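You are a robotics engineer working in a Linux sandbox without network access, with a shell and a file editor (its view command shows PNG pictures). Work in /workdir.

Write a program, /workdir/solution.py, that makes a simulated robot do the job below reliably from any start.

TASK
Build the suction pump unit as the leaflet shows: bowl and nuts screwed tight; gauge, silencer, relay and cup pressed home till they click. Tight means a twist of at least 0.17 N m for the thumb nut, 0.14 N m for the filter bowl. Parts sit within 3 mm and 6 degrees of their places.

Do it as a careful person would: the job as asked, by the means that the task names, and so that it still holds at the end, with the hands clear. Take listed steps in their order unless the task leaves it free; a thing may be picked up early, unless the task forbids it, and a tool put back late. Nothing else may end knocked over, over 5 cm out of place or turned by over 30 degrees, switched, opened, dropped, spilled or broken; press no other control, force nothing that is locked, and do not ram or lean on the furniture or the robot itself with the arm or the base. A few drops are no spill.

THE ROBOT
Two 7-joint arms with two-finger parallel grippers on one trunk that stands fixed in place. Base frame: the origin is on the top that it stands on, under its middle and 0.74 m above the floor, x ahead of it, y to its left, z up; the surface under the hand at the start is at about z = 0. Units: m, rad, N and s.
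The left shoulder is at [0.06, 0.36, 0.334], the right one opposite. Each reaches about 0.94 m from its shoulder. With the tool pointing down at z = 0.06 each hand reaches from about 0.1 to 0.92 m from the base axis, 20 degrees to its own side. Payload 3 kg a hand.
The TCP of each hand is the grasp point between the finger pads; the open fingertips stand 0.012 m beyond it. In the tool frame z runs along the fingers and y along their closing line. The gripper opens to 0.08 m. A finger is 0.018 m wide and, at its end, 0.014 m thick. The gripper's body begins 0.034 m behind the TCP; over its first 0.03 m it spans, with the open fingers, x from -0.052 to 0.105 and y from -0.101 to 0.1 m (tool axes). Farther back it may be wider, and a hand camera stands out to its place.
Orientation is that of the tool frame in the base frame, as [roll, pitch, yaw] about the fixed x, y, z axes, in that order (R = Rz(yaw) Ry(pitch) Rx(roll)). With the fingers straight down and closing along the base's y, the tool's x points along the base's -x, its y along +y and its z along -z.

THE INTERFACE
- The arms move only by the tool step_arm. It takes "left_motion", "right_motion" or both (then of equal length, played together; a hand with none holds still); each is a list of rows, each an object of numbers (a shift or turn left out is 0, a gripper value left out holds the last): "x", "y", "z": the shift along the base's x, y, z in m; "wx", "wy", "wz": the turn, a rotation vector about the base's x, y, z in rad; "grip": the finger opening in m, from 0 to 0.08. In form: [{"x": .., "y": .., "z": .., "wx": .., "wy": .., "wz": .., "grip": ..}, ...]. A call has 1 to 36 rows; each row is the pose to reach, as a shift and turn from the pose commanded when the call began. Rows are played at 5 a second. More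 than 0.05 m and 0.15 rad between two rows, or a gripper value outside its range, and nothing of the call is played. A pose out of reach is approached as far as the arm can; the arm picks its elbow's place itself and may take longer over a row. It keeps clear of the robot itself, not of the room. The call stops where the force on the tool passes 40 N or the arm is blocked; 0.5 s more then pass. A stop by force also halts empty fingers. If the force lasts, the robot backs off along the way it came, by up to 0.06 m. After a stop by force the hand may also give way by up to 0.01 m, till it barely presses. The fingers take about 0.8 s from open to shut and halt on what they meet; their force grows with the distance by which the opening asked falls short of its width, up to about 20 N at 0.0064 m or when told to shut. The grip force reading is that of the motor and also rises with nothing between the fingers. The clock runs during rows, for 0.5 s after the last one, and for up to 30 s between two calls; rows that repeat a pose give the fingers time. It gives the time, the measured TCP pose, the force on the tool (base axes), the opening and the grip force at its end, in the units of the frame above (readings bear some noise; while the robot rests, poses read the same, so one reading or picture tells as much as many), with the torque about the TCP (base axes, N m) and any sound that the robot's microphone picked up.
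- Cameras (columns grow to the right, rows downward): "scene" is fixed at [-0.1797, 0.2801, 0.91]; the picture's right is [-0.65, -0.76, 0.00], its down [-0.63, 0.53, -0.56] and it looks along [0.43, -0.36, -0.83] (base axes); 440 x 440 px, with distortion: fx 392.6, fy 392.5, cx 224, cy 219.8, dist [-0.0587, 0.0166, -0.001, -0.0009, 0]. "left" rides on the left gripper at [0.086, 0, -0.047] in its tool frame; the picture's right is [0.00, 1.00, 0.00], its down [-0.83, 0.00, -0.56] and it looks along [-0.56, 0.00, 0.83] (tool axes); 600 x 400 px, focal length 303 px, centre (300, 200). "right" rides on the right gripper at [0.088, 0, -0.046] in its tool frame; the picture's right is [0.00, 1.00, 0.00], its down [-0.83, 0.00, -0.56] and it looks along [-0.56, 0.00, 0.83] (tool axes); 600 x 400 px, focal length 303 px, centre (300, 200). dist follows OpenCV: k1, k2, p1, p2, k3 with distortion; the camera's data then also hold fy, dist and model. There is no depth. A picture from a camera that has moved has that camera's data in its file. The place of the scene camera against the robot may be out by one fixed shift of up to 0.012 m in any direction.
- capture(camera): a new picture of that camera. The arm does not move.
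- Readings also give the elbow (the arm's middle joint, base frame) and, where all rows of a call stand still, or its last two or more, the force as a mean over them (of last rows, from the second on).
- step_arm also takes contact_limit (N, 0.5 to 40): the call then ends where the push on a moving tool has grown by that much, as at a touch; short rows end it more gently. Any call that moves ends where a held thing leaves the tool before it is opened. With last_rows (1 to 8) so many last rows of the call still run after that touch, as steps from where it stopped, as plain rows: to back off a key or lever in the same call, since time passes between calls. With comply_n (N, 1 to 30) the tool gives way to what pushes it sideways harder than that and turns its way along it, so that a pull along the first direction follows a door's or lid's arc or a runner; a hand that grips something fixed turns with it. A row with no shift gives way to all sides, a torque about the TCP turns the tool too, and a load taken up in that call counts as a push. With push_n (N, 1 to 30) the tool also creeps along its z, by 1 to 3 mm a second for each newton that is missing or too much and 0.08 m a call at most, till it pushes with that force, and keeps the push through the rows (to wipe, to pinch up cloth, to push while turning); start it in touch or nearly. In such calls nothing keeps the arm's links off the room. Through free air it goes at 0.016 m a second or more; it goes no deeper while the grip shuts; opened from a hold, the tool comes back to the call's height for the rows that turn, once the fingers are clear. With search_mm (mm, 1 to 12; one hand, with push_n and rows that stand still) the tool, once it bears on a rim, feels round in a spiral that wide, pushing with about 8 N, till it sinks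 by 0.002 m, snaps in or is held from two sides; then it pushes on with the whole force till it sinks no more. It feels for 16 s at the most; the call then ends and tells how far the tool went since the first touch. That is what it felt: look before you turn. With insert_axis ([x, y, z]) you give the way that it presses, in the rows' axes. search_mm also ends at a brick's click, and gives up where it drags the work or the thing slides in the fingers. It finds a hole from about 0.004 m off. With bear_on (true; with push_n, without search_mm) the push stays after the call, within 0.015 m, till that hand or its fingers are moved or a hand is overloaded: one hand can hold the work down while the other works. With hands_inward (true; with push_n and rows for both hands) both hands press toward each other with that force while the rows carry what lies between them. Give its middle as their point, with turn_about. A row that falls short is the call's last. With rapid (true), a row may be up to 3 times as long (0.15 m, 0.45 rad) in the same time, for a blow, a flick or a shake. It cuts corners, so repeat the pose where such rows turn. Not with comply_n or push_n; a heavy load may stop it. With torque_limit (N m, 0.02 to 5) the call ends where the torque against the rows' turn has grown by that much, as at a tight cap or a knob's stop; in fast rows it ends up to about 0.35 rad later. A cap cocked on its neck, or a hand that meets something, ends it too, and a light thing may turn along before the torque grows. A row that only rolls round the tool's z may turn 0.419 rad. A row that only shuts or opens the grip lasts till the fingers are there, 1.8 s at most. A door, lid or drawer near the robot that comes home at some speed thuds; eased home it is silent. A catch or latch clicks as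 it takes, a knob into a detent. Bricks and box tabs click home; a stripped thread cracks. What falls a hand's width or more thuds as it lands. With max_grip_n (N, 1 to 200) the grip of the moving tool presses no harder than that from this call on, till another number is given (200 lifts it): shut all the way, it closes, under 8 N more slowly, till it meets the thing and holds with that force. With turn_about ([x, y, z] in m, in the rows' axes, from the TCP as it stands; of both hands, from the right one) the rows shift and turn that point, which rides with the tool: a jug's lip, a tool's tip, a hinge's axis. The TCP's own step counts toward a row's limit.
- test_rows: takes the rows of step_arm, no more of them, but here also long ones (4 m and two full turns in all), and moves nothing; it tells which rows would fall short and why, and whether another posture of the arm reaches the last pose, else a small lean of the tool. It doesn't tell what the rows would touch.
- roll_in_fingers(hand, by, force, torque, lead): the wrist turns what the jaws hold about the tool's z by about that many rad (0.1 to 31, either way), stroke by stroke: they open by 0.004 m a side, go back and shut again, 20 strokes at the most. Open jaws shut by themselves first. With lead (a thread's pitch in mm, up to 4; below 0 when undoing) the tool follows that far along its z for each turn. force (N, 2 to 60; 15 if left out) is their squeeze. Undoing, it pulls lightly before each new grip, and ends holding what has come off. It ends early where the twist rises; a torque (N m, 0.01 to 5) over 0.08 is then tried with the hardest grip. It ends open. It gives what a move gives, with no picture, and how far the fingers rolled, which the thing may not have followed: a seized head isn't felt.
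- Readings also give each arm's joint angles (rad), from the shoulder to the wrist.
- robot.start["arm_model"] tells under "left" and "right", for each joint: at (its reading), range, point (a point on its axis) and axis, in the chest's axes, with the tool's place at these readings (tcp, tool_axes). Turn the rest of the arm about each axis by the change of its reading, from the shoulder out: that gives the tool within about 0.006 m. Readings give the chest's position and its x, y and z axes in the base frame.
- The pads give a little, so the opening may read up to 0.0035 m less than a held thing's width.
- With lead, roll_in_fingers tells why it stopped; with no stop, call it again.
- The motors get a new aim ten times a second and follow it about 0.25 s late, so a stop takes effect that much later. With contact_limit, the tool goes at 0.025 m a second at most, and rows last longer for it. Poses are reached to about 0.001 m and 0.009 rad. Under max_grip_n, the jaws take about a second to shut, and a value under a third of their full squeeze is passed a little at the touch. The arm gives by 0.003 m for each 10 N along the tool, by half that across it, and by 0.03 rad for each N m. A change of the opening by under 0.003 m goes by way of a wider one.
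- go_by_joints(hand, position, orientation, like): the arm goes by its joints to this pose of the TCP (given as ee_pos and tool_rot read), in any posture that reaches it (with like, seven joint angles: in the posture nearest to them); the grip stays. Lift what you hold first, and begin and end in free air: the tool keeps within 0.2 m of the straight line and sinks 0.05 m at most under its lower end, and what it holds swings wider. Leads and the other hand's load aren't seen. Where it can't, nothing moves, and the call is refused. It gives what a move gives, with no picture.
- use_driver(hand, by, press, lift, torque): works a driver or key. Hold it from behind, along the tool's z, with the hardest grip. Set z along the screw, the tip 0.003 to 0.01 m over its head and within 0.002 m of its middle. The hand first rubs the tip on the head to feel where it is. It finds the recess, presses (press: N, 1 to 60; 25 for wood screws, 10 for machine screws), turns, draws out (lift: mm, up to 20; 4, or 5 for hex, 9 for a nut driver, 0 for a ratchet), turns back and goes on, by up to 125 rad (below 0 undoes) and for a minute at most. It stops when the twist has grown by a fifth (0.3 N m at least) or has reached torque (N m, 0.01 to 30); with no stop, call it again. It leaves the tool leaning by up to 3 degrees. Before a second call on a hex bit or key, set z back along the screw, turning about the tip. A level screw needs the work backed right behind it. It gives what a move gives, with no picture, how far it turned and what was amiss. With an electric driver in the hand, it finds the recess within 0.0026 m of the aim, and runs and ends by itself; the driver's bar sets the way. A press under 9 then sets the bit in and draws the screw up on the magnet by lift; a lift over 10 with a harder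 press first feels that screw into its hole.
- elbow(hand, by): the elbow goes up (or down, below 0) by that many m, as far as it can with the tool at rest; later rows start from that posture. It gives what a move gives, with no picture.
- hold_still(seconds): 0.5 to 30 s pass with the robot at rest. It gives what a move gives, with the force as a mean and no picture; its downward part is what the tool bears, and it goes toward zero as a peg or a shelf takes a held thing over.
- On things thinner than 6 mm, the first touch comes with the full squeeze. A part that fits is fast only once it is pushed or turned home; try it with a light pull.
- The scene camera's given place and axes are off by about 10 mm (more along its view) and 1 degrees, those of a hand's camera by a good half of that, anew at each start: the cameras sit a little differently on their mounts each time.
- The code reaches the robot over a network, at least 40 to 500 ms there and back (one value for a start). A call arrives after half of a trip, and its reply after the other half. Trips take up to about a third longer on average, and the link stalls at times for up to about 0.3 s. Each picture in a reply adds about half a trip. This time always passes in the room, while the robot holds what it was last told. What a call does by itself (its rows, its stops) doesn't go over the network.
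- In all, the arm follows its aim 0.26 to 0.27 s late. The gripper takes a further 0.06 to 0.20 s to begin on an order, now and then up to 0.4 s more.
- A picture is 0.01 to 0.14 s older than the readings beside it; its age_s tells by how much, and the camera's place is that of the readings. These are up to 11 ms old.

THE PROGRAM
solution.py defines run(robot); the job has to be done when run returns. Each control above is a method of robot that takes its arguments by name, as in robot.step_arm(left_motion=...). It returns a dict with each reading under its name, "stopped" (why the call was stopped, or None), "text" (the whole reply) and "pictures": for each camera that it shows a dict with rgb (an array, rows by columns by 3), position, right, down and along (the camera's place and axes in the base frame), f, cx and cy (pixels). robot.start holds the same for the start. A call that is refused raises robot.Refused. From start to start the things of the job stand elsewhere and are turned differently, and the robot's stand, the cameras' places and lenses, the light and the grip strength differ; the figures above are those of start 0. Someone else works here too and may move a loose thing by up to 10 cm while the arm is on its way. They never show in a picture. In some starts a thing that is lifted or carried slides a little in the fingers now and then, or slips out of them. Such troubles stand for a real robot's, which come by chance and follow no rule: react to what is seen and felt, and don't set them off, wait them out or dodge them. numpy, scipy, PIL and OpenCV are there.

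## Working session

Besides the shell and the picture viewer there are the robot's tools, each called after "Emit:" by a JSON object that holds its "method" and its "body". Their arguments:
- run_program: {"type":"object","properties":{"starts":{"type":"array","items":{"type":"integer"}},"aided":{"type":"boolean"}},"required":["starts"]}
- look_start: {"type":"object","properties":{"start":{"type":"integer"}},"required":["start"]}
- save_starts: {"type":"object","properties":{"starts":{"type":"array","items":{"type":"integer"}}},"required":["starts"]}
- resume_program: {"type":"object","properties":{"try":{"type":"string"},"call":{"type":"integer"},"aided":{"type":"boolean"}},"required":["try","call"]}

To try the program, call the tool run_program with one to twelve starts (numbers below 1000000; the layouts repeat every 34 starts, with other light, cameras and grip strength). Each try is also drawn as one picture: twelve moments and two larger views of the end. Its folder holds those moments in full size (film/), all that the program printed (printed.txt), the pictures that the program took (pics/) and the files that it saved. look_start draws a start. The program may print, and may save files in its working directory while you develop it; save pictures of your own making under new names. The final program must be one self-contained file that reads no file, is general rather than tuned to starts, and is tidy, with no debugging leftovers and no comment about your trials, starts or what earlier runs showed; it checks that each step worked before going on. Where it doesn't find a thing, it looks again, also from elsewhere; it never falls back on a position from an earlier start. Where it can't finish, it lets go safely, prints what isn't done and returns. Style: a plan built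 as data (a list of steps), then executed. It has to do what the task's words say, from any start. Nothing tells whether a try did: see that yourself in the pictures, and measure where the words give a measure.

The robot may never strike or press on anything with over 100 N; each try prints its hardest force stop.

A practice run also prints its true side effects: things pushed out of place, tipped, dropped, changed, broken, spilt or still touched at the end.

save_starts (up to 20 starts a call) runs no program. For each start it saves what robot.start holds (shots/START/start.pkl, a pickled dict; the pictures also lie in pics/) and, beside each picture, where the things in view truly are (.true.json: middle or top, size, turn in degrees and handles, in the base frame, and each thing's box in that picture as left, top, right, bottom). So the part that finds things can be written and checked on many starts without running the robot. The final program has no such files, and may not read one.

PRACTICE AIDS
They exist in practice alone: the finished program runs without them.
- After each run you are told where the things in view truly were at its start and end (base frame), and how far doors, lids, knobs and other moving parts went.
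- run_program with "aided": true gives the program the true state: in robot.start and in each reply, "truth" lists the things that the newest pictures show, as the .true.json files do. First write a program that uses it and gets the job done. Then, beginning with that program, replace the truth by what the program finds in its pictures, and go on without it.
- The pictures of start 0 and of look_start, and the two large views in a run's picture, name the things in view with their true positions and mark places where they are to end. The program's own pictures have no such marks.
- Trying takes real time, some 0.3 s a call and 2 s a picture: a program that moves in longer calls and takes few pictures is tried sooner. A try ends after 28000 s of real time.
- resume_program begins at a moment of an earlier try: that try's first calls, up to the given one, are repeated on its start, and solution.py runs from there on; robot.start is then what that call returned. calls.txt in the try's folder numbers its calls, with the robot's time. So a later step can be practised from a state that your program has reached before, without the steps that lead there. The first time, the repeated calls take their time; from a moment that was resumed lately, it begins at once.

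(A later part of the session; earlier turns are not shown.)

Emit:
{"method": "run_program", "body": {"starts": [206,216,217,219,220,221,225,226,227,229,231,232], "aided": true}}

```text
start 206: the program ran to its end; ended at 1756 s after 812 calls; force stops 0; side effects: none; picture: runs/029_start206/film.png
truly, at the start (base frame, m): pump chassis middle [0.318, -0.122, 0.041], turned -89.0 degrees; rubber pad middle [0.32, 0.286, 0.006], turned -149.0 degrees; vacuum pump middle [0.281, 0.049, 0.038], turned -70.0 degrees; clamp plate middle [0.43, 0.13, 0.023], turned -90.0 degrees; filter element middle [0.459, -0.197, 0.015], turned -169.0 degrees; valve coil middle [0.124, -0.251, 0.015], turned 65.0 degrees; thumb nut middle [0.209, -0.004, 0.007], turned -108.0 degrees; thumb nut middle [0.133, 0.113, 0.007], turned -100.0 degrees; thumb nut middle [0.269, 0.125, 0.015], turned 113.0 degrees; filter bowl middle [0.443, -0.06, 0.024], turned -93.0 degrees; vacuum gauge middle [0.221, -0.395, 0.021], turned -13.0 degrees; bronze silencer middle [0.212, -0.135, 0.022], turned -76.0 degrees; relay middle [0.169, -0.163, 0.016], turned 165.0 degrees; suction cup middle [0.426, -0.494, 0.014], turned 52.0 degrees; leaflet middle [0.631, -0.097, 0.154], turned -97.0 degrees; small parts board middle [0.351, -0.349, 0.014], turned -95.0 degrees
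truly, at the end (base frame, m): pump chassis middle [0.317, -0.121, 0.041], turned -90.0 degrees; rubber pad middle [0.359, -0.071, 0.015], turned 180.0 degrees; vacuum pump middle [0.359, -0.072, 0.051], turned 0.0 degrees; clamp plate middle [0.359, -0.071, 0.045], turned -90.0 degrees; filter element middle [0.276, -0.146, 0.048], turned 137.0 degrees; valve coil middle [0.275, -0.212, 0.052], turned 124.0 degrees; thumb nut middle [0.359, -0.121, 0.054], turned -135.0 degrees; thumb nut middle [0.275, -0.213, 0.073], turned 42.0 degrees; thumb nut middle [0.359, -0.021, 0.054], turned 56.0 degrees; filter bowl middle [0.275, -0.146, 0.049], turned -2.0 degrees; vacuum gauge middle [0.275, -0.076, 0.038], turned 84.0 degrees; bronze silencer middle [0.359, -0.173, 0.037], turned -72.0 degrees; relay middle [0.359, -0.218, 0.035], turned 0.0 degrees; suction cup middle [0.275, -0.023, 0.047], turned -2.0 degrees
The pump unit is built.

start 216: the program ran to its end; ended at 1964 s after 931 calls; force stops 0; side effects: none; picture: runs/029_start216/film.png
truly, at the start (base frame, m): pump chassis middle [0.263, -0.229, 0.041], turned -91.0 degrees; rubber pad middle [0.284, 0.133, 0.014], turned -148.0 degrees; vacuum pump middle [0.167, 0.192, 0.03], turned 6.0 degrees; clamp plate middle [0.38, 0.03, 0.023], turned -90.0 degrees; filter element middle [0.191, -0.457, 0.023], turned 57.0 degrees; valve coil middle [0.429, -0.51, 0.015], turned 138.0 degrees; thumb nut middle [0.004, -0.093, 0.007], turned 4.0 degrees; thumb nut middle [0.186, 0.04, 0.015], turned -144.0 degrees; thumb nut middle [0.379, -0.158, 0.007], turned -116.0 degrees; filter bowl middle [0.109, -0.111, 0.024], turned 88.0 degrees; vacuum gauge middle [0.332, -0.403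, 0.029], turned 149.0 degrees; bronze silencer middle [0.407, -0.407, 0.022], turned 127.0 degrees; relay middle [0.373, 0.174, 0.016], turned 36.0 degrees; suction cup middle [0.309, -0.568, 0.014], turned 37.0 degrees; leaflet middle [0.605, -0.236, 0.154], turned -91.0 degrees; large parts board middle [0.295, 0.03, 0.01], turned -90.0 degrees
truly, at the end (base frame, m): pump chassis middle [0.263, -0.226, 0.041], turned -92.0 degrees; vacuum pump middle [0.306, -0.177, 0.051], turned -1.0 degrees; clamp plate middle [0.305, -0.176, 0.045], turned -92.0 degrees; filter element middle [0.22, -0.25, 0.048], turned 129.0 degrees; valve coil middle [0.217, -0.317, 0.052], turned 20.0 degrees; thumb nut middle [0.218, -0.317, 0.073], turned 75.0 degrees; thumb nut middle [0.305, -0.227, 0.054], turned 133.0 degrees; thumb nut middle [0.308, -0.127, 0.054], turned -71.0 degrees; filter bowl middle [0.22, -0.25, 0.049], turned 36.0 degrees; vacuum gauge middle [0.222, -0.18, 0.038], turned 118.0 degrees; bronze silencer middle [0.303, -0.279, 0.037], turned 52.0 degrees; relay middle [0.301, -0.324, 0.035], turned -92.0 degrees; suction cup middle [0.224, -0.127, 0.047], turned 55.0 degrees
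The pump unit is built.

start 217: the program ran to its end; ended at 1393 s after 651 calls; force stops 0; side effects: none; picture: runs/029_start217/film.png
truly, at the start (base frame, m): pump chassis middle [0.31, -0.17, 0.041], turned -90.0 degrees; rubber pad middle [0.106, 0.047, 0.006], turned -37.0 degrees; vacuum pump middle [0.481, -0.123, 0.03], turned -175.0 degrees; clamp plate middle [0.43, 0.08, 0.023], turned -90.0 degrees; filter element middle [0.413, -0.332, 0.015], turned 155.0 degrees; valve coil middle [0.164, -0.096, 0.015], turned 6.0 degrees; thumb nut middle [0.069, -0.065, 0.007], turned -121.0 degrees; thumb nut middle [0.227, 0.105, 0.015], turned -90.0 degrees; thumb nut middle [0.443, -0.197, 0.007], turned -171.0 degrees; filter bowl middle [0.401, -0.519, 0.024], turned 127.0 degrees; vacuum gauge middle [0.18, -0.194, 0.021], turned 114.0 degrees; bronze silencer middle [0.268, -0.531, 0.022], turned 160.0 degrees; relay middle [0.316, 0.006, 0.024], turned 123.0 degrees; suction cup middle [0.193, -0.345, 0.022], turned -24.0 degrees; leaflet middle [0.634, -0.116, 0.154], turned -90.0 degrees; small parts board middle [0.264, -0.402, 0.014], turned -91.0 degrees
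truly, at the end (base frame, m): pump chassis middle [0.31, -0.166, 0.041], turned -90.0 degrees; rubber pad middle [0.352, -0.116, 0.015], turned 180.0 degrees; vacuum pump middle [0.353, -0.116, 0.051], turned -90.0 degrees; clamp plate middle [0.353, -0.116, 0.045], turned -90.0 degrees; filter element middle [0.268, -0.192, 0.048], turned 98.0 degrees; valve coil middle [0.269, -0.258, 0.052], turned -11.0 degrees; thumb nut middle [0.352, -0.066, 0.054], turned 103.0 degrees; thumb nut middle [0.268, -0.259, 0.073], turned 29.0 degrees; thumb nut middle [0.352, -0.166, 0.054], turned 135.0 degrees; filter bowl middle [0.268, -0.192, 0.049], turned 57.0 degrees; vacuum gauge middle [0.268, -0.122, 0.038], turned 72.0 degrees; bronze silencer middle [0.352, -0.218, 0.037], turned 54.0 degrees; relay middle [0.352, -0.263, 0.035], turned 0.0 degrees; suction cup middle [0.268, -0.069, 0.047], turned 12.0 degrees
The pump unit is built.

start 219: the program ran to its end; ended at 1503 s after 738 calls; force stops 0; side effects: none; picture: runs/029_start219/film.png
truly, at the start (base frame, m): pump chassis middle [0.31, -0.57, 0.041], turned -90.0 degrees; rubber pad middle [0.228, -0.293, 0.014], turned -25.0 degrees; vacuum pump middle [0.367, -0.328, 0.038], turned 38.0 degrees; clamp plate middle [0.43, -0.32, 0.023], turned -90.0 degrees; filter element middle [0.159, -0.921, 0.015], turned 10.0 degrees; valve coil middle [0.157, -0.791, 0.015], turned 52.0 degrees; thumb nut middle [0.435, -0.17, 0.007], turned 35.0 degrees; thumb nut middle [0.408, -0.416, 0.015], turned -131.0 degrees; thumb nut middle [0.296, -0.262, 0.015], turned 165.0 degrees; filter bowl middle [0.177, -0.596, 0.024], turned 156.0 degrees; vacuum gauge middle [0.182,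 -0.508, 0.021], turned 158.0 degrees; bronze silencer middle [0.407, -0.697, 0.022], turned 0.0 degrees; relay middle [0.457, -0.592, 0.016], turned 146.0 degrees; suction cup middle [0.42, -0.906, 0.014], turned -59.0 degrees; red plug middle [0.41, -0.126, 0.008], turned -90.0 degrees; red plug middle [0.41, -0.054, 0.008], turned -90.0 degrees
truly, at the end (base frame, m): pump chassis middle [0.312, -0.568, 0.041], turned -90.0 degrees; rubber pad middle [0.354, -0.518, 0.015], turned 1.0 degrees; vacuum pump middle [0.353, -0.518, 0.051], turned 0.0 degrees; clamp plate middle [0.353, -0.518, 0.045], turned 90.0 degrees; filter element middle [0.269, -0.592, 0.048], turned -147.0 degrees; valve coil middle [0.269, -0.66, 0.052], turned 47.0 degrees; thumb nut middle [0.269, -0.66, 0.073], turned 18.0 degrees; thumb nut middle [0.354, -0.468, 0.054], turned 165.0 degrees; thumb nut middle [0.354, -0.568, 0.054], turned -39.0 degrees; filter bowl middle [0.269, -0.593, 0.049], turned 172.0 degrees; vacuum gauge middle [0.27, -0.523, 0.038], turned 167.0 degrees; bronze silencer middle [0.353, -0.62, 0.037], turned 25.0 degrees; relay middle [0.353, -0.665, 0.035], turned 180.0 degrees; suction cup middle [0.27, -0.47, 0.047], turned -83.0 degrees
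The pump unit is built.

start 220: the program ran to its end; ended at 1534 s after 685 calls; force stops 0; side effects: none; picture: runs/029_start220/film.png
truly, at the start (base frame, m): pump chassis middle [0.299, -0.171, 0.041], turned -86.0 degrees; rubber pad middle [0.203, 0.005, 0.012], turned -96.0 degrees; vacuum pump middle [0.12, -0.201, 0.03], turned 148.0 degrees; clamp plate middle [0.423, 0.082, 0.023], turned -91.0 degrees; filter element middle [0.188, -0.51, 0.015], turned 13.0 degrees; valve coil middle [0.374, -0.541, 0.015], turned 111.0 degrees; thumb nut middle [0.42, 0.173, 0.015], turned -31.0 degrees; thumb nut middle [0.268, 0.239, 0.007], turned -100.0 degrees; thumb nut middle [0.217, 0.072, 0.015], turned -38.0 degrees; filter bowl middle [0.422, -0.092, 0.024], turned 145.0 degrees; vacuum gauge middle [0.261, -0.381, 0.029], turned 67.0 degrees; bronze silencer middle [0.18, -0.194, 0.022], turned -120.0 degrees; relay middle [0.28, 0.142, 0.024], turned -97.0 degrees; suction cup middle [0.542, -0.42, 0.014], turned -25.0 degrees; leaflet middle [0.624, -0.098, 0.154], turned -84.0 degrees; red plug middle [0.41, 0.274, 0.008], turned -90.0 degrees
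truly, at the end (base frame, m): pump chassis middle [0.297, -0.171, 0.041], turned -86.0 degrees; rubber pad middle [0.337, -0.119, 0.015], turned -176.0 degrees; vacuum pump middle [0.336, -0.118, 0.051], turned -177.0 degrees; clamp plate middle [0.336, -0.119, 0.045], turned -86.0 degrees; filter element middle [0.257, -0.198, 0.048], turned 67.0 degrees; valve coil middle [0.261, -0.265, 0.052], turned -73.0 degrees; thumb nut middle [0.333, -0.068, 0.054], turned -55.0 degrees; thumb nut middle [0.339, -0.168, 0.054], turned -166.0 degrees; thumb nut middle [0.261, -0.265, 0.073], turned 98.0 degrees; filter bowl middle [0.257, -0.198, 0.049], turned 133.0 degrees; vacuum gauge middle [0.253, -0.128, 0.038], turned 76.0 degrees; bronze silencer middle [0.343, -0.22, 0.037], turned -169.0 degrees; relay middle [0.345, -0.265, 0.035], turned 3.0 degrees; suction cup middle [0.249, -0.076, 0.047], turned 9.0 degrees
The pump unit is built.

start 221: the program ran to its end; ended at 1582 s after 698 calls; force stops 0; side effects: none; picture: runs/029_start221/film.png
truly, at the start (base frame, m): pump chassis middle [0.31, -0.17, 0.041], turned -90.0 degrees; rubber pad middle [0.253, 0.02, 0.014], turned 123.0 degrees; vacuum pump middle [0.366, 0.037, 0.038], turned 25.0 degrees; clamp plate middle [0.43, 0.08, 0.023], turned -90.0 degrees; filter element middle [0.462, -0.276, 0.015], turned -12.0 degrees; valve coil middle [0.457, -0.171, 0.015], turned -22.0 degrees; thumb nut middle [0.456, 0.169, 0.015], turned -94.0 degrees; thumb nut middle [0.163, -0.169, 0.007], turned 173.0 degrees; thumb nut middle [0.349, 0.241, 0.007], turned -2.0 degrees; filter bowl middle [0.11, -0.214, 0.024], turned -137.0 degrees; vacuum gauge middle [0.192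, -0.258, 0.021], turned -134.0 degrees; bronze silencer middle [0.465, -0.405, 0.022], turned -133.0 degrees; relay middle [0.095, -0.146, 0.016], turned 94.0 degrees; leaflet middle [0.618, -0.206, 0.154], turned -92.0 degrees; small parts board middle [0.335, -0.395, 0.014], turned -90.0 degrees; large parts board middle [0.345, 0.08, 0.01], turned -90.0 degrees
truly, at the end (base frame, m): pump chassis middle [0.309, -0.168, 0.041], turned -91.0 degrees; rubber pad middle [0.352, -0.118, 0.015], turned 179.0 degrees; vacuum pump middle [0.352, -0.119, 0.051], turned 89.0 degrees; clamp plate middle [0.352, -0.119, 0.045], turned -91.0 degrees; filter element middle [0.267, -0.192, 0.048], turned -56.0 degrees; valve coil middle [0.266, -0.26, 0.052], turned -140.0 degrees; thumb nut middle [0.353, -0.068, 0.054], turned -102.0 degrees; thumb nut middle [0.351, -0.168, 0.054], turned 147.0 degrees; thumb nut middle [0.266, -0.259, 0.073], turned 18.0 degrees; filter bowl middle [0.267, -0.192, 0.049], turned -102.0 degrees; vacuum gauge middle [0.268, -0.122, 0.038], turned 179.0 degrees; bronze silencer middle [0.351, -0.22, 0.037], turned -80.0 degrees; relay middle [0.35, -0.265, 0.035], turned -1.0 degrees; suction cup middle [0.269, -0.069, 0.047], turned -164.0 degrees
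The pump unit is built.

start 225: the program ran to its end; ended at 2206 s after 886 calls; force stops 1, the hardest at 40 N; side effects: none; picture: runs/029_start225/film.png
truly, at the start (base frame, m): pump chassis middle [0.31, -0.47, 0.041], turned -90.0 degrees; rubber pad middle [0.097, -0.197, 0.006], turned 64.0 degrees; clamp plate middle [0.43, -0.22, 0.023], turned -90.0 degrees; filter element middle [0.107, -0.764, 0.023], turned 54.0 degrees; valve coil middle [0.449, -0.633, 0.015], turned 164.0 degrees; thumb nut middle [0.291, -0.248, 0.015], turned -77.0 degrees; thumb nut middle [0.432, -0.327, 0.011], turned 174.0 degrees; thumb nut middle [0.193, -0.415, 0.007], turned -166.0 degrees; filter bowl middle [0.1, -0.678, 0.032], turned 95.0 degrees; vacuum gauge middle [0.454, -0.416, 0.021], turned 45.0 degrees; bronze silencer middle [0.098, -0.723, 0.016], turned -118.0 degrees; relay middle [0.294, -0.084, 0.016], turned -87.0 degrees; suction cup middle [0.189, -0.478, 0.014], turned 177.0 degrees; red plug middle [0.41, -0.026, 0.008], turned -90.0 degrees; small parts board middle [0.204, -0.697, 0.014], turned -83.0 degrees; red plug middle [0.41, 0.046, 0.008], turned -90.0 degrees
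truly, at the end (base frame, m): pump chassis middle [0.311, -0.468, 0.041], turned -90.0 degrees; rubber pad middle [0.353, -0.419, 0.015], turned 90.0 degrees; vacuum pump middle [0.352, -0.419, 0.051], turned 89.0 degrees; clamp plate middle [0.353, -0.418, 0.045], turned -89.0 degrees; filter element middle [0.268, -0.494, 0.048], turned 92.0 degrees; valve coil middle [0.269, -0.561, 0.052], turned 159.0 degrees; thumb nut middle [0.352, -0.368, 0.054], turned -108.0 degrees; thumb nut middle [0.269, -0.561, 0.073], turned 8.0 degrees; thumb nut middle [0.353, -0.468, 0.054], turned 16.0 degrees; filter bowl middle [0.269, -0.494, 0.049], turned 98.0 degrees; vacuum gauge middle [0.268, -0.424, 0.038], turned -22.0 degrees; bronze silencer middle [0.353, -0.52, 0.037], turned -81.0 degrees; relay middle [0.353, -0.565, 0.035], turned -180.0 degrees; suction cup middle [0.268, -0.371, 0.047], turned -4.0 degrees
The pump unit is built.

start 226: the program ran to its end; ended at 2387 s after 1144 calls; force stops 1, the hardest at 40 N; side effects: none; picture: runs/029_start226/film.png
truly, at the start (base frame, m): pump chassis middle [0.272, -0.227, 0.041], turned -93.0 degrees; rubber pad middle [0.336, 0.17, 0.006], turned 114.0 degrees; vacuum pump middle [0.274, 0.0, 0.038], turned 107.0 degrees; clamp plate middle [0.43, 0.03, 0.023], turned -90.0 degrees; filter element middle [0.323, -0.589, 0.015], turned -4.0 degrees; valve coil middle [0.394, -0.153, 0.015], turned -81.0 degrees; thumb nut middle [0.233, 0.114, 0.015], turned 102.0 degrees; thumb nut middle [0.186, 0.091, 0.007], turned 147.0 degrees; thumb nut middle [0.405, -0.272, 0.007], turned -106.0 degrees; filter bowl middle [0.456, -0.545, 0.018], turned 32.0 degrees; vacuum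 gauge middle [0.268, -0.395, 0.029], turned 108.0 degrees; bronze silencer middle [0.177, -0.418, 0.022], turned 117.0 degrees; relay middle [0.08, -0.098, 0.016], turned -173.0 degrees; suction cup middle [0.284, -0.51, 0.022], turned -155.0 degrees; leaflet middle [0.626, -0.299, 0.154], turned -94.0 degrees; small parts board middle [0.335, -0.445, 0.014], turned -90.0 degrees
truly, at the end (base frame, m): pump chassis middle [0.27, -0.226, 0.041], turned -93.0 degrees; vacuum pump middle [0.314, -0.178, 0.051], turned 87.0 degrees; clamp plate middle [0.315, -0.178, 0.045], turned 87.0 degrees; filter element middle [0.228, -0.248, 0.048], turned 17.0 degrees; valve coil middle [0.223, -0.315, 0.052], turned -62.0 degrees; thumb nut middle [0.223, -0.315, 0.073], turned -177.0 degrees; thumb nut middle [0.312, -0.228, 0.054], turned 89.0 degrees; thumb nut middle [0.318, -0.128, 0.054], turned -76.0 degrees; filter bowl middle [0.227, -0.248, 0.049], turned -7.0 degrees; bronze silencer middle [0.309, -0.28, 0.037], turned -90.0 degrees; relay middle [0.307, -0.325, 0.035], turned -5.0 degrees
The pump unit is built.

start 227: the program ran to its end; ended at 1699 s after 856 calls; force stops 0; side effects: none; picture: runs/029_start227/film.png
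truly, at the start (base frame, m): pump chassis middle [0.31, -0.37, 0.041], turned -90.0 degrees; rubber pad middle [0.255, -0.206, 0.014], turned 115.0 degrees; vacuum pump middle [0.361, -0.209, 0.038], turned 131.0 degrees; clamp plate middle [0.43, -0.12, 0.023], turned -90.0 degrees; filter element middle [0.462, -0.408, 0.015], turned -65.0 degrees; valve coil middle [0.47, -0.355, 0.015], turned 83.0 degrees; thumb nut middle [0.422, -0.299, 0.007], turned -157.0 degrees; thumb nut middle [0.431, -0.251, 0.007], turned 120.0 degrees; thumb nut middle [0.159, -0.036, 0.007], turned -24.0 degrees; filter bowl middle [0.157, -0.599, 0.024], turned 67.0 degrees; vacuum gauge middle [0.197, -0.404, 0.021], turned 0.0 degrees; bronze silencer middle [0.469, -0.312, 0.022], turned 5.0 degrees; relay middle [0.177, -0.193, 0.016], turned -120.0 degrees; suction cup middle [0.478, -0.707, 0.014], turned 51.0 degrees; leaflet middle [0.651, -0.395, 0.154], turned -91.0 degrees; small parts board middle [0.335, -0.595, 0.014], turned -90.0 degrees
truly, at the end (base frame, m): pump chassis middle [0.308, -0.365, 0.041], turned -90.0 degrees; rubber pad middle [0.349, -0.315, 0.015], turned -89.0 degrees; vacuum pump middle [0.35, -0.315, 0.051], turned 90.0 degrees; clamp plate middle [0.35, -0.314, 0.045], turned -90.0 degrees; filter element middle [0.267, -0.391, 0.048], turned -172.0 degrees; valve coil middle [0.267, -0.458, 0.052], turned 64.0 degrees; thumb nut middle [0.349, -0.265, 0.054], turned -108.0 degrees; thumb nut middle [0.35, -0.365, 0.054], turned 123.0 degrees; thumb nut middle [0.266, -0.457, 0.073], turned 92.0 degrees; filter bowl middle [0.266, -0.39, 0.049], turned 125.0 degrees; vacuum gauge middle [0.266, -0.32, 0.038], turned 69.0 degrees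; bronze silencer middle [0.35, -0.417, 0.037], turned 71.0 degrees; relay middle [0.35, -0.462, 0.035], turned 90.0 degrees; suction cup middle [0.265, -0.268, 0.047], turned 102.0 degrees
The pump unit is built.

start 229: the program ran to its end; ended at 1908 s after 955 calls; force stops 0; side effects: none; picture: runs/029_start229/film.png
truly, at the start (base frame, m): pump chassis middle [0.322, -0.482, 0.041], turned -88.0 degrees; rubber pad middle [0.09, -0.145, 0.006], turned -7.0 degrees; vacuum pump middle [0.324, -0.148, 0.038], turned 98.0 degrees; clamp plate middle [0.426, -0.234, 0.023], turned -91.0 degrees; filter element middle [0.433, -0.455, 0.015], turned 50.0 degrees; valve coil middle [0.321, -0.684, 0.023], turned 29.0 degrees; thumb nut middle [0.466, -0.105, 0.007], turned -162.0 degrees; thumb nut middle [0.246, -0.277, 0.015], turned 93.0 degrees; thumb nut middle [0.075, -0.231, 0.007], turned 63.0 degrees; vacuum gauge middle [0.191, -0.431, 0.021], turned -151.0 degrees; bronze silencer middle [0.4, -0.768, 0.016], turned 93.0 degrees; relay middle [0.452, -0.395, 0.016], turned -41.0 degrees; red plug middle [0.41, -0.026, 0.008], turned -90.0 degrees; red plug middle [0.41, 0.046, 0.008], turned -90.0 degrees; yellow plug middle [0.41, 0.114, 0.008], turned -90.0 degrees; red lead middle [0.293, 0.01, 0.003]
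truly, at the end (base frame, m): pump chassis middle [0.321, -0.481, 0.041], turned -89.0 degrees; rubber pad middle [0.362, -0.431, 0.015], turned -89.0 degrees; vacuum pump middle [0.362, -0.43, 0.051], turned 91.0 degrees; clamp plate middle [0.362, -0.431, 0.045], turned -89.0 degrees; filter element middle [0.279, -0.507, 0.048], turned -10.0 degrees; valve coil middle [0.281, -0.573, 0.052], turned 51.0 degrees; thumb nut middle [0.281, -0.574, 0.073], turned 34.0 degrees; thumb nut middle [0.363, -0.48, 0.054], turned -2.0 degrees; thumb nut middle [0.361, -0.38, 0.054], turned -73.0 degrees; filter bowl middle [0.279, -0.507, 0.049], turned -10.0 degrees; vacuum gauge middle [0.278, -0.437, 0.038], turned -107.0 degrees; bronze silencer middle [0.364, -0.532, 0.037], turned -41.0 degrees; relay middle [0.365, -0.577, 0.035], turned 1.0 degrees; suction cup middle [0.277, -0.384, 0.047], turned 136.0 degrees
The pump unit is built.

start 231: the program ran to its end; ended at 1414 s after 648 calls; force stops 0; side effects: none; picture: runs/029_start231/film.png
truly, at the start (base frame, m): pump chassis middle [0.303, -0.167, 0.041], turned -95.0 degrees; vacuum pump middle [0.349, 0.13, 0.038], turned -67.0 degrees; clamp plate middle [0.43, 0.08, 0.023], turned -90.0 degrees; filter element middle [0.448, -0.411, 0.023], turned 173.0 degrees; valve coil middle [0.448, -0.335, 0.023], turned 79.0 degrees; thumb nut middle [0.417, 0.217, 0.007], turned 58.0 degrees; thumb nut middle [0.1, -0.197, 0.007], turned -130.0 degrees; thumb nut middle [0.402, 0.17, 0.015], turned -98.0 degrees; filter bowl middle [0.11, -0.13, 0.024], turned 174.0 degrees; vacuum gauge middle [0.316, -0.34, 0.029], turned 47.0 degrees; bronze silencer middle [0.214, -0.347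, 0.022], turned -28.0 degrees; relay middle [0.129, -0.017, 0.016], turned -84.0 degrees; suction cup middle [0.324, -0.52, 0.014], turned -68.0 degrees; leaflet middle [0.635, -0.173, 0.154], turned -87.0 degrees; small parts board middle [0.335, -0.395, 0.014], turned -90.0 degrees; red plug middle [0.41, 0.274, 0.008], turned -90.0 degrees
truly, at the end (base frame, m): pump chassis middle [0.303, -0.166, 0.041], turned -95.0 degrees; rubber pad middle [0.35, -0.12, 0.015], turned 175.0 degrees; vacuum pump middle [0.35, -0.12, 0.051], turned -5.0 degrees; clamp plate middle [0.35, -0.12, 0.045], turned -95.0 degrees; filter element middle [0.259, -0.187, 0.048], turned -147.0 degrees; valve coil middle [0.254, -0.254, 0.052], turned 91.0 degrees; thumb nut middle [0.345, -0.169, 0.054], turned -35.0 degrees; thumb nut middle [0.254, -0.254, 0.073], turned -118.0 degrees; thumb nut middle [0.354, -0.07, 0.054], turned -155.0 degrees; filter bowl middle [0.259, -0.187, 0.049], turned -141.0 degrees; vacuum gauge middle [0.266, -0.117, 0.038], turned 74.0 degrees; bronze silencer middle [0.341, -0.221, 0.037], turned -19.0 degrees; relay middle [0.337, -0.266, 0.035], turned -95.0 degrees; suction cup middle [0.27, -0.064, 0.047], turned 68.0 degrees
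The pump unit is built.

start 232: the program ran to its end; ended at 1554 s after 734 calls; force stops 0; side effects: none; picture: runs/029_start232/film.png
truly, at the start (base frame, m): pump chassis middle [0.307, -0.259, 0.041], turned -90.0 degrees; rubber pad middle [0.258, -0.063, 0.014], turned -70.0 degrees; vacuum pump middle [0.416, 0.112, 0.03], turned -100.0 degrees; clamp plate middle [0.43, -0.02, 0.023], turned -90.0 degrees; filter element middle [0.461, -0.351, 0.015], turned 1.0 degrees; valve coil middle [0.165, -0.295, 0.015], turned 45.0 degrees; thumb nut middle [0.112, -0.042, 0.007], turned 111.0 degrees; thumb nut middle [0.307, 0.135, 0.007], turned -176.0 degrees; thumb nut middle [0.064, -0.194, 0.007], turned -31.0 degrees; filter bowl middle [0.22, -0.571, 0.032], turned -105.0 degrees; vacuum gauge middle [0.42, -0.623, 0.021], turned -78.0 degrees; relay middle [0.279, 0.101, 0.013], turned -166.0 degrees; suction cup middle [0.419, -0.298, 0.014], turned 146.0 degrees; small parts board middle [0.229, -0.536, 0.014], turned -83.0 degrees; leaflet middle [0.635, -0.389, 0.154], turned -93.0 degrees; large parts board middle [0.345, -0.02, 0.01], turned -90.0 degrees
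truly, at the end (base frame, m): pump chassis middle [0.307, -0.257, 0.041], turned -91.0 degrees; rubber pad middle [0.35, -0.207, 0.015], turned -91.0 degrees; vacuum pump middle [0.35, -0.207, 0.051], turned 179.0 degrees; clamp plate middle [0.351, -0.208, 0.045], turned -91.0 degrees; filter element middle [0.265, -0.28, 0.048], turned -39.0 degrees; valve coil middle [0.265, -0.348, 0.052], turned 9.0 degrees; thumb nut middle [0.35, -0.157, 0.054], turned 180.0 degrees; thumb nut middle [0.349, -0.257, 0.054], turned 170.0 degrees; thumb nut middle [0.264, -0.348, 0.073], turned -116.0 degrees; filter bowl middle [0.265, -0.281, 0.049], turned -67.0 degrees; vacuum gauge middle [0.266, -0.211, 0.038], turned -10.0 degrees; bronze silencer middle [0.349, -0.309, 0.037], turned 45.0 degrees; relay middle [0.348, -0.354, 0.035], turned 179.0 degrees; suction cup middle [0.266, -0.158, 0.047], turned -114.0 degrees
The pump unit is built.
```

```bash
cd /workdir; df -h /workdir | tail -1; cp -r runs/029_* keep/; cat dry_all.out; for d in runs/029_*; do echo "== $d $(tail -1 $d/log.txt)"; grep -E 'leant|crack|DEVIATED|!!|40 N|pop|thud|make_room|blocked' $d/log.txt | cut -c1-210; done
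```

```text
/dev/vda        252G   11G   71G  13% /
Traceback (most recent call last):
  File "/workdir/snap1/fake.py", line 2, in <module>
    from dev import *
  File "/workdir/snap1/dev.py", line 3, in <module>
    import numpy as np,cv2,glob,json,os,pickle,sys,time,re
ModuleNotFoundError: No module named 'cv2'
Traceback (most recent call last):
  File "/workdir/snap1/fake.py", line 2, in <module>
    from dev import *
  File "/workdir/snap1/dev.py", line 3, in <module>
    import numpy as np,cv2,glob,json,os,pickle,sys,time,re
ModuleNotFoundError: No module named 'cv2'
Traceback (most recent call last):
  File "/workdir/snap1/fake.py", line 2, in <module>
    from dev import *
  File "/workdir/snap1/dev.py", line 3, in <module>
    import numpy as np,cv2,glob,json,os,pickle,sys,time,re
ModuleNotFoundError: No module named 'cv2'
Traceback (most recent call last):
  File "/workdir/snap1/fake.py", line 2, in <module>
    from dev import *
  File "/workdir/snap1/dev.py", line 3, in <module>
    import numpy as np,cv2,glob,json,os,pickle,sys,time,re
ModuleNotFoundError: No module named 'cv2'
Traceback (most recent call last):
  File "/workdir/snap1/fake.py", line 2, in <module>
    from dev import *
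  File "/workdir/snap1/dev.py", line 3, in <module>
    import numpy as np,cv2,glob,json,os,pickle,sys,time,re
ModuleNotFoundError: No module named 'cv2'
Traceback (most recent call last):
  File "/workdir/snap1/fake.py", line 2, in <module>
    from dev import *
  File "/workdir/snap1/dev.py", line 3, in <module>
    import numpy as np,cv2,glob,json,os,pickle,sys,time,re
ModuleNotFoundError: No module named 'cv2'
Traceback (most recent call last):
  File "/workdir/snap1/fake.py", line 2, in <module>
    from dev import *
  File "/workdir/snap1/dev.py", line 3, in <module>
    import numpy as np,cv2,glob,json,os,pickle,sys,time,re
ModuleNotFoundError: No module named 'cv2'
Traceback (most recent call last):
  File "/workdir/snap1/fake.py", line 2, in <module>
    from dev import *
  File "/workdir/snap1/dev.py", line 3, in <module>
    import numpy as np,cv2,glob,json,os,pickle,sys,time,re
ModuleNotFoundError: No module named 'cv2'
Traceback (most recent call last):
  File "/workdir/snap1/fake.py", line 2, in <module>
    from dev import *
  File "/workdir/snap1/dev.py", line 3, in <module>
    import numpy as np,cv2,glob,json,os,pickle,sys,time,re
ModuleNotFoundError: No module named 'cv2'
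Traceback (most recent call last):
  File "/workdir/snap1/fake.py", line 2, in <module>
    from dev import *
  File "/workdir/snap1/dev.py", line 3, in <module>
    import numpy as np,cv2,glob,json,os,pickle,sys,time,re
ModuleNotFoundError: No module named 'cv2'
Traceback (most recent call last):
  File "/workdir/snap1/fake.py", line 2, in <module>
    from dev import *
  File "/workdir/snap1/dev.py", line 3, in <module>
    import numpy as np,cv2,glob,json,os,pickle,sys,time,re
ModuleNotFoundError: No module named 'cv2'
Traceback (most recent call last):
  File "/workdir/snap1/fake.py", line 2, in <module>
    from dev import *
  File "/workdir/snap1/dev.py", line 3, in <module>
    import numpy as np,cv2,glob,json,os,pickle,sys,time,re
ModuleNotFoundError: No module named 'cv2'
Traceback (most recent call last):
  File "/workdir/snap1/fake.py", line 2, in <module>
    from dev import *
  File "/workdir/snap1/dev.py", line 3, in <module>
    import numpy as np,cv2,glob,json,os,pickle,sys,time,re
ModuleNotFoundError: No module named 'cv2'
Traceback (most recent call last):
  File "/workdir/snap1/fake.py", line 2, in <module>
    from dev import *
  File "/workdir/snap1/dev.py", line 3, in <module>
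    import numpy as np,cv2,glob,json,os,pickle,sys,time,re
ModuleNotFoundError: No module named 'cv2'
Traceback (most recent call last):
  File "/workdir/snap1/fake.py", line 2, in <module>
    from dev import *
  File "/workdir/snap1/dev.py", line 3, in <module>
    import numpy as np,cv2,glob,json,os,pickle,sys,time,re
ModuleNotFoundError: No module named 'cv2'
Traceback (most recent call last):
  File "/workdir/snap1/fake.py", line 2, in <module>
    from dev import *
  File "/workdir/snap1/dev.py", line 3, in <module>
    import numpy as np,cv2,glob,json,os,pickle,sys,time,re
ModuleNotFoundError: No module named 'cv2'
Traceback (most recent call last):
  File "/workdir/snap1/fake.py", line 2, in <module>
    from dev import *
  File "/workdir/snap1/dev.py", line 3, in <module>
    import numpy as np,cv2,glob,json,os,pickle,sys,time,re
ModuleNotFoundError: No module named 'cv2'
Traceback (most recent call last):
  File "/workdir/snap1/fake.py", line 2, in <module>
    from dev import *
  File "/workdir/snap1/dev.py", line 3, in <module>
    import numpy as np,cv2,glob,json,os,pickle,sys,time,re
ModuleNotFoundError: No module named 'cv2'
Traceback (most recent call last):
  File "/workdir/snap1/fake.py", line 2, in <module>
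    from dev import *
  File "/workdir/snap1/dev.py", line 3, in <module>
    import numpy as np,cv2,glob,json,os,pickle,sys,time,re
ModuleNotFoundError: No module named 'cv2'
Traceback (most recent call last):
  File "/workdir/snap1/fake.py", line 2, in <module>
    from dev import *
  File "/workdir/snap1/dev.py", line 3, in <module>
    import numpy as np,cv2,glob,json,os,pickle,sys,time,re
ModuleNotFoundError: No module named 'cv2'
Traceback (most recent call last):
  File "/workdir/snap1/fake.py", line 2, in <module>
    from dev import *
  File "/workdir/snap1/dev.py", line 3, in <module>
    import numpy as np,cv2,glob,json,os,pickle,sys,time,re
ModuleNotFoundError: No module named 'cv2'
Traceback (most recent call last):
  File "/workdir/snap1/fake.py", line 2, in <module>
    from dev import *
  File "/workdir/snap1/dev.py", line 3, in <module>
    import numpy as np,cv2,glob,json,os,pickle,sys,time,re
ModuleNotFoundError: No module named 'cv2'
Traceback (most recent call last):
  File "/workdir/snap1/fake.py", line 2, in <module>
    from dev import *
  File "/workdir/snap1/dev.py", line 3, in <module>
    import numpy as np,cv2,glob,json,os,pickle,sys,time,re
ModuleNotFoundError: No module named 'cv2'
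Traceback (most recent call last):
  File "/workdir/snap1/fake.py", line 2, in <module>
    from dev import *
  File "/workdir/snap1/dev.py", line 3, in <module>
    import numpy as np,cv2,glob,json,os,pickle,sys,time,re
ModuleNotFoundError: No module named 'cv2'
Traceback (most recent call last):
  File "/workdir/snap1/fake.py", line 2, in <module>
    from dev import *
  File "/workdir/snap1/dev.py", line 3, in <module>
    import numpy as np,cv2,glob,json,os,pickle,sys,time,re
ModuleNotFoundError: No module named 'cv2'
Traceback (most recent call last):
  File "/workdir/snap1/fake.py", line 2, in <module>
    from dev import *
  File "/workdir/snap1/dev.py", line 3, in <module>
    import numpy as np,cv2,glob,json,os,pickle,sys,time,re
ModuleNotFoundError: No module named 'cv2'
Traceback (most recent call last):
  File "/workdir/snap1/fake.py", line 2, in <module>
    from dev import *
  File "/workdir/snap1/dev.py", line 3, in <module>
    import numpy as np,cv2,glob,json,os,pickle,sys,time,re
ModuleNotFoundError: No module named 'cv2'
Traceback (most recent call last):
  File "/workdir/snap1/fake.py", line 2, in <module>
    from dev import *
  File "/workdir/snap1/dev.py", line 3, in <module>
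    import numpy as np,cv2,glob,json,os,pickle,sys,time,re
ModuleNotFoundError: No module named 'cv2'
Traceback (most recent call last):
  File "/workdir/snap1/fake.py", line 2, in <module>
    from dev import *
  File "/workdir/snap1/dev.py", line 3, in <module>
    import numpy as np,cv2,glob,json,os,pickle,sys,time,re
ModuleNotFoundError: No module named 'cv2'
Traceback (most recent call last):
  File "/workdir/snap1/fake.py", line 2, in <module>
    from dev import *
  File "/workdir/snap1/dev.py", line 3, in <module>
    import numpy as np,cv2,glob,json,os,pickle,sys,time,re
ModuleNotFoundError: No module named 'cv2'
Traceback (most recent call last):
  File "/workdir/snap1/fake.py", line 2, in <module>
    from dev import *
  File "/workdir/snap1/dev.py", line 3, in <module>
    import numpy as np,cv2,glob,json,os,pickle,sys,time,re
ModuleNotFoundError: No module named 'cv2'
Traceback (most recent call last):
  File "/workdir/snap1/fake.py", line 2, in <module>
    from dev import *
  File "/workdir/snap1/dev.py", line 3, in <module>
    import numpy as np,cv2,glob,json,os,pickle,sys,time,re
ModuleNotFoundError: No module named 'cv2'
Traceback (most recent call last):
  File "/workdir/snap1/fake.py", line 2, in <module>
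    from dev import *
  File "/workdir/snap1/dev.py", line 3, in <module>
    import numpy as np,cv2,glob,json,os,pickle,sys,time,re
ModuleNotFoundError: No module named 'cv2'
Traceback (most recent call last):
  File "/workdir/snap1/fake.py", line 2, in <module>
    from dev import *
  File "/workdir/snap1/dev.py", line 3, in <module>
    import numpy as np,cv2,glob,json,os,pickle,sys,time,re
ModuleNotFoundError: No module named 'cv2'
== runs/029_start206 768 1755  90  END
 26   43   2   !! travel right ([-2.463 -0.577 -0.748 -2.604  0.026  1.318  0.002], [-2.208 -0.763 -0.98  -2.603 -0.075  1.312  0.202], [-2.392 -0.761 -0.538 -2.407 -0.078  1.063 -0.198], [-2.468 -0.576 -0.75  
233  519  31    !! feel  the thumb nut slipped out of the fingers
313  714  42   make_room <valve coil [123 -251 15] t0 y-30 err[-0.7 -0.0 -0.0]> [278.7 -213.8 36.6]
598 1378  73    !! travel left ([-1.156  0.984 -0.34  -1.089  0.315  2.026  1.577], [-1.12   0.997 -0.403 -1.086  0.374  2.016  2.078], [-1.003  1.057 -0.624 -1.073  0.584  1.968  1.477], [-0.966  1.084 -0.699 
633 1459  75    !! travel left ([-1.213  0.971 -0.245 -1.088  0.227  2.034  2.577], [-1.06   1.026 -0.515 -1.075  0.481  1.99   2.478], [-1.226  0.968 -0.221 -1.089  0.206  2.036  1.276]) None the left arm foun
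656 1499  76    !! travel left ([-0.939  1.107 -0.759 -1.063  0.717  1.927  1.175], [-0.843  1.223 -1.012 -1.043  0.971  1.833  1.369], [-0.806  1.295 -1.146 -1.034  1.108  1.774  1.865]) None the left arm foun
== runs/029_start216 826 1964  98  END
144  331  31    !! measure  the clamp plate does not sit on its site
412  995  64     !! travel right ([ 1.978 -0.246  0.157 -2.82  -0.165  2.208  1.202], [ 1.375 -0.341  0.814 -2.822  0.091  2.215  1.002], [ 1.094 -0.51   1.147 -2.811  0.345  2.171  0.802], [ 2.155 -0.245 -0.08
426 1033  67   !! pick  the arm cannot go down there
== runs/029_start217 645 1393  73  END
 27   44   2   !! travel right ([-2.456 -0.689 -0.414 -2.407  0.026  1.108 -0.198], [-2.201 -0.69  -0.89  -2.624  0.035  1.38   0.202], [-2.25  -0.681 -0.839 -2.375  0.062  1.114  0.202], [-2.52  -0.52  -0.592 
465 1014  53    DEVIATED [ 0.11  0.08 -0.06 -0.01 -0.1   0.07  0.08] [-0.66 -0.87  0.72  2.35 -0.62  1.12  0.84]
== runs/029_start219 706 1503  86  END
 68  143  22   make_room <rubber pad [228 -293 14] t0 y-115 err[0.3 -0.0 -0.0]> [352.3 -519.7 9.0]
== runs/029_start220 681 1534  89  END
 25   39   2   !! travel right ([-2.202 -0.697 -0.899 -2.622  0.025  1.374  0.202], [-2.514 -0.526 -0.608 -2.618  0.136  1.355  0.002], [-2.449 -0.696 -0.427 -2.408  0.015  1.104 -0.198], [-2.247 -0.688 -0.849 
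 62  120  18    !! close_on right <rubber pad [202 5 12] t16 y174 err[78.4 -27.0 5.7] T0> [199.8 5.2 20.9] 0.0396 the fingers missed the rubber pad
364  807  54   make_room <filter element [188 -510 15] t0 y6 err[-0.1 0.0 0.0]> [259.4 -197.6 32.8]
== runs/029_start221 693 1582  92  END
 27   50   2   !! travel right ([-2.2   -0.679 -0.877 -2.625  0.052  1.39   0.202], [-2.466 -0.679 -0.395 -2.406  0.041  1.113 -0.198], [-2.53  -0.512 -0.568 -2.62   0.166  1.364  0.002], [-2.255 -0.671 -0.824 
 27   50   3   !! travel right ([-2.496 -0.806 -0.687 -2.692  0.105  1.373  0.802], [-2.664 -0.653 -0.567 -2.869  0.144  1.585  0.602], [-2.285 -0.681 -0.934 -2.623  0.165  1.554  1.402], [-2.569 -0.73  -0.57  
 28   54   5   !! travel left ([-2.599  1.472  1.506 -1.091 -0.692  2.005  1.973], [-2.574  1.181  1.14  -1.013 -0.138  2.121  2.373], [-2.485  1.071  0.862 -1.197  0.213  2.307  2.173], [-2.528  1.139  0.962 -
540 1240  71   make_room <vacuum gauge [193 -258 21] t1 y5 err[0.5 0.3 0.3]> [268.2 -121.9 20.5]
592 1359  79   make_room <suction cup [174 -524 14] t0 y7 err[-0.7 -0.2 0.0]> [269.2 -69.5 35.5]
== runs/029_start225 860 2206 175  END
 82  192  23   make_room <rubber pad [97 -197 6] t0 y64 err[-0.2 0.1 -0.0]> [352.3 -420.1 9.0]
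293  724  52   make_room <thumb nut [193 -415 7] t0 y6 err[0.4 -0.1 -0.5]> [352.3 -470.1 53.4]
306  763  55        . l rows3 [-50.2 0.2 -0.2] lim8 > [222.1 -413.1 104.3] F [-0. -1.  0.] o36.0 g0 STOP stopped in row 1 (right hand): the arm was blocked; the commanded pose is now the measured one ['the left
318  791  55     !! travel left ([-1.073  1.177 -0.594 -0.884  0.384  1.94   1.44 ], [-1.224  1.11  -0.271 -0.895  0.06   1.971  1.549], [-0.934  1.324 -1.    -0.854  0.805  1.841  1.325], [-1.31   1.071 -0.084
318  791  55   .. make_room  the left arm found no way
326  809  59   make_room <thumb nut [193 -415 7] t0 y-8 err[0.4 0.4 -0.5]> [352.3 -470.1 53.4]
337  838  65     !! travel left ([-1.457  1.166  0.252 -0.772 -0.503  1.843  1.756], [-1.219  1.28  -0.372 -0.582  0.101  1.772  1.536]) None the left arm found no way
337  838  65   .. make_room  the left arm found no way
345  856  68   make_room <thumb nut [194 -415 6] t0 y-11 err[0.5 0.2 -0.5]> [352.3 -470.1 53.4]
354  883  74     !! travel left ([-0.869  1.475 -1.317 -0.823  1.082  1.741  1.305]) None the left arm found no way
354  883  74   .. make_room  the left arm found no way
363  904  78   make_room <thumb nut [193 -414 6] t0 y-57 err[0.0 0.7 -0.5]> [352.3 -470.1 53.4]
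769 1966 150   make_room <suction cup [189 -478 14] t0 y-17 err[-0.2 0.1 0.0]> [268.7 -370.7 35.5]
853 2189 174       . r rows9 [0.5 0.1 -13.5] lim4 > [353.3 -565.3 50.5] F [-0. -0.  1.] o25.1 g43 STOP stopped in row 9 (right hand): the force on the tool passed its limit at 40 N (the readings are from after 
== runs/029_start226 1034 2387 172  END
152  338  29    !! measure  the clamp plate does not sit on its site
189  416  34       . l grip 0.0 > [278.9 -3.3 20.5] F [-0.  0.  0.] o56.7 g1 STOP stopped in row 1 (left hand): the force on the tool passed its limit at 40 N (the readings are from after the   
190  418  34    !! close_on left <clamp plate [279 -3 11] t0 y-33 err[-0.3 -0.2 1.3]> [278.7 -3.2 21.8] 0.0456 the fingers missed the clamp plate
236  515  39    !! measure  the clamp plate does not sit on its site
779 1788  99   make_room <bronze silencer [176 -418 22] t0 y-0 err[-0.6 0.2 0.0]> [309.6 -280.4 19.0]
803 1884 129   !! pick  the bronze silencer is no longer where it was
1005 2327 170       . r rows2 [-4.1 -4.2 -25.0] lim8 > [477.5 -425.9 285.3] F [-0.  0. -0.] o34.4 g0  ['the right upper arm leant on something, up to 5 N'] 
1007 2330 170       . r rows2 [-6.2 -5.1 -24.1] lim8 > [472.4 -430.7 261.5] F [-0.  0.  0.] o34.4 g0  ['the right upper arm leant on something, up to 14 N'] 
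1009 2333 170       . r rows2 [-8.4 -2.9 -26.6] lim8 > [465.4 -433.0 234.9] F [-0.  0.  0.] o34.4 g0  ['the right upper arm leant on something, up to 21 N'] 
1011 2335 170       . r rows2 [-9.8 -1.6 -23.3] lim8 > [454.6 -436.3 213.1] F [-0. -1. -0.] o34.4 g0  ['the right upper arm leant on something, up to 27 N'] 
1012 2337 170       . r go_by_joints > [440.9 -429.9 177.9] F [-0.  1.  0.] o34.4 g0  ['the right upper arm leant on something, up to 12 N'] 
== runs/029_start227 779 1699  96  END
639 1409  79   make_room <vacuum gauge [197 -404 22] t2 y-58 err[0.5 -0.3 0.7]> [265.4 -320.0 20.5]
655 1440  80    !! pick  the hand met something on its way down
655 1440  80   .. make_room  the hand met something on its way down
== runs/029_start229 936 1908 128  END
 86  159  18       . l rows9 [-0.4 0.4 -25.9] lim4 > [90.5 -142.9 40.5] F [-0.  0.  0.] o57.0 g0 STOP stopped in row 2 (left hand): the arm was blocked (arm near the robot's body); the commanded pose is now the
 86  159  18   !! pick  the hand met something on its way down
107  201  20       . l rows9 [-1.5 -0.8 -25.1] lim4 > [91.9 -143.3 36.6] F [-1.  1.  0.] o57.0 g0 STOP stopped in row 3 (left hand): the arm was blocked (arm near the robot's body); the commanded pose is now th
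107  201  20   !! pick  the hand met something on its way down
128  244  23       . l rows9 [-0.0 1.1 -26.0] lim4 > [89.8 -143.8 41.4] F [-0. -0.  0.] o57.0 g0 STOP stopped in row 1 (left hand): the arm was blocked (arm near the robot's body); the commanded pose is now the
128  244  23   !! pick  the hand met something on its way down
148  284  25       . l rows5 [-0.4 1.1 -80.9] lim6 > [90.6 -142.7 46.4] F [-0. -0.  0.] o57.0 g0 STOP stopped in row 5 (left hand): the arm was blocked (arm near the robot's body); the commanded pose is now the
148  284  25   !! pick  the hand met something on its way down
169  326  27       . l rows9 [1.1 1.9 -24.1] lim4 > [91.3 -144.3 29.7] F [1. 0. 0.] o57.0 g0 STOP stopped in row 6 (left hand): the arm was blocked (arm near the robot's body); the commanded pose is now the m [
169  326  27   !! pick  the hand met something on its way down
337  632  47   make_room <thumb nut [75 -231 7] t0 y-10 err[-0.2 -0.1 -0.5]> [360.5 -380.4 53.4]
458  910  58    DEVIATED [ 0.18  0.05 -0.06 -0.06  0.1   0.    0.13] [-0.28 -0.08 -0.11  2.78  0.03  0.71 -3.06]
458  910  58       . r go_by_joints > [399.3 -444.4 121.7] F [ 1. -0.  0.] o0.0 g14 STOP stopped (right hand): the held thing left the tool; the commanded pose is now the measured one ['heard: thud', 'stopped (
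458  910  58    !! travel right ([-0.284 -0.082 -0.106 -2.779  0.029  2.436 -3.06 ], [-0.488 -0.083  0.125 -2.78  -0.037  2.437 -3.243], [-0.082 -0.092 -0.336 -2.789  0.09   2.452 -2.874], [-0.758 -0.092  0.363
462  913  58    !! feel  the thumb nut slipped out of the fingers
767 1558  95   make_room <bronze silencer [400 -763 16] t90 y14 err[0.2 0.7 0.5]> [364.2 -531.9 19.0]
== runs/029_start231 644 1414  70  END
 25   38   2   !! travel right ([-2.454 -0.691 -0.417 -2.407  0.023  1.107 -0.198], [-2.202 -0.692 -0.893 -2.623  0.033  1.379  0.202], [-2.249 -0.683 -0.841 -2.375  0.06   1.112  0.202], [-2.519 -0.522 -0.596 
== runs/029_start232 717 1554 100  END
315  665  42   make_room <valve coil [165 -295 15] t0 y-16 err[-0.2 0.3 0.0]> [266.3 -349.1 36.6]
593 1301  82       . r grip 23.0 > [351.5 -310.1 48.9] F [-1.  0.  1.] o23.2 g0  ['heard: pop'] 
```

```bash
cd /workdir; echo $PYTHONPATH; (cd snap1; for i in $(seq 0 33); do PYTHONPATH=$PYTHONPATH:/workdir nice -n 19 python3 fake.py $i; done > ../dry_all.out 2>&1 &) ; cat lg.sh; W=250 ./lg.sh 029_start232 586 600 v; grep -h -B3 -A6 'pop' keep/027_start173/log.txt | cut -c1-200; grep -c pop keep/*/log.txt | grep -v ':0'
```

```text
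#!/bin/sh
# lg.sh folder from to [v]   : compact log between call numbers
awk -v a=$2 -v b=$3 '$1+0>=a && $1+0<=b' runs/$1/log.txt | if [ -z "$4" ]; then grep -v -E '   \. | look |study|lead '; else grep -v -E 'lead '; fi | sed -E 's/^ *([0-9]+) +[0-9]+ +[0-9]+ +/\1 /; s/vacuum |thumb |filter |bronze |suction |rubber |clamp |valve //g; s/stopped in row/row/; s/; the commanded pose.*//' | cut -c1-${W:-200}
587 look [ 0.349 -0.31   0.126] 0.21 1 (left) array = view#587
590 regard (view#590, view#587) = 0.0003257
590 in hand was <silencer [349 -310 126] t0 y164 err[0.4 -0.6 -0.6]> now <silencer [349 -310 127] t0 y164 err[0.3 -0.6 -0.3]>
590 refit_chassis (view#590, view#587) (<silencer [349 -310 127] t0 y164 err[0.3 -0.6 -0.3]>) = 0.000143
591 . r rows4 [-0.1 0.2 -67.1] lim5 > [352.1 -309.9 71.9] F [-0.  0. -0.] o15.4 g21   
592 . r rows16 [-0.5 -0.1 -22.7] lim4 > [351.4 -309.9 49.6] F [-1. -0.  3.] o15.4 g21  ['heard: snap'] 
593 . r grip 23.0 > [351.5 -310.1 48.9] F [-1.  0.  1.] o23.2 g0  ['heard: pop'] 
594 . r rows5 [-0.0 -0.0 89.6] lim10 > [351.3 -310.7 138.0] F [-1. -0.  0.] o23.2 g0   
594 measure silencer right
597 look [ 0.349 -0.309  0.041] 0.17 0.85 = view#597
597 refit_chassis (view#595, view#597) = 0.0004856
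597 SITS at 15.6 <silencer [349 -309 38] t0 y164 err[0.2 -0.1 0.6]> <chassis [308 -257 41] t0 y-91 err[-0.1 0.5 -0.2]>
597 = True
597 press silencer
597 carry_out gauge
597 find gauge
597 examine <gauge [422 -621 24] t1 y8 err[1.7 2.3 2.9]>
600 look [ 0.422 -0.621  0.024] 0.16 0.58 None = view#600
676 1446 105       . r rows3 [-0.7 -0.6 -57.6] lim5 > [278.2 -260.4 71.8] F [-0. -0. -0.] o24.5 g34   
677 1448 105       . r rows10 [1.4 1.4 -14.5] lim4 > [281.2 -258.6 61.3] F [-0. -0. -1.] o24.5 g34 STOP stopped in row 10 (right hand): the force on the tool changed by as much as was asked; the comma
678 1450 105       . r rows14 [0.0 0.0 -13.3] lim10 > [280.9 -258.8 57.9] F [-0.  0. -1.] o24.2 g34 STOP stopped in row 7 (right hand): the force on the tool changed by as much as was asked; the comma
679 1451 105       . r grip 34.6 > [281.0 -257.7 58.2] F [ 1. -0.  0.] o34.3 g0  ['heard: pop'] 
680 1454 105       . r rows4 [-0.0 -0.0 71.9] lim10 > [281.4 -257.4 130.7] F [ 0.  0. -0.] o34.3 g0   
680 1454 105    measure suction cup right
683 1458 105     look [ 0.28  -0.259  0.05 ] 0.17 0.85 = view#683
683 1458 106     refit_chassis (view#681, view#683) = 0.0004844
683 1458 106      SITS at 34.5 <suction cup [280 -258 49] t0 y55 err[0.3 -0.4 0.5]> <chassis [314 -360 41] t0 y-95 err[0.0 -0.5 -0.2]>
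683 1458 106   = True
keep/027_start173/log.txt:1
keep/029_start232/log.txt:1
```

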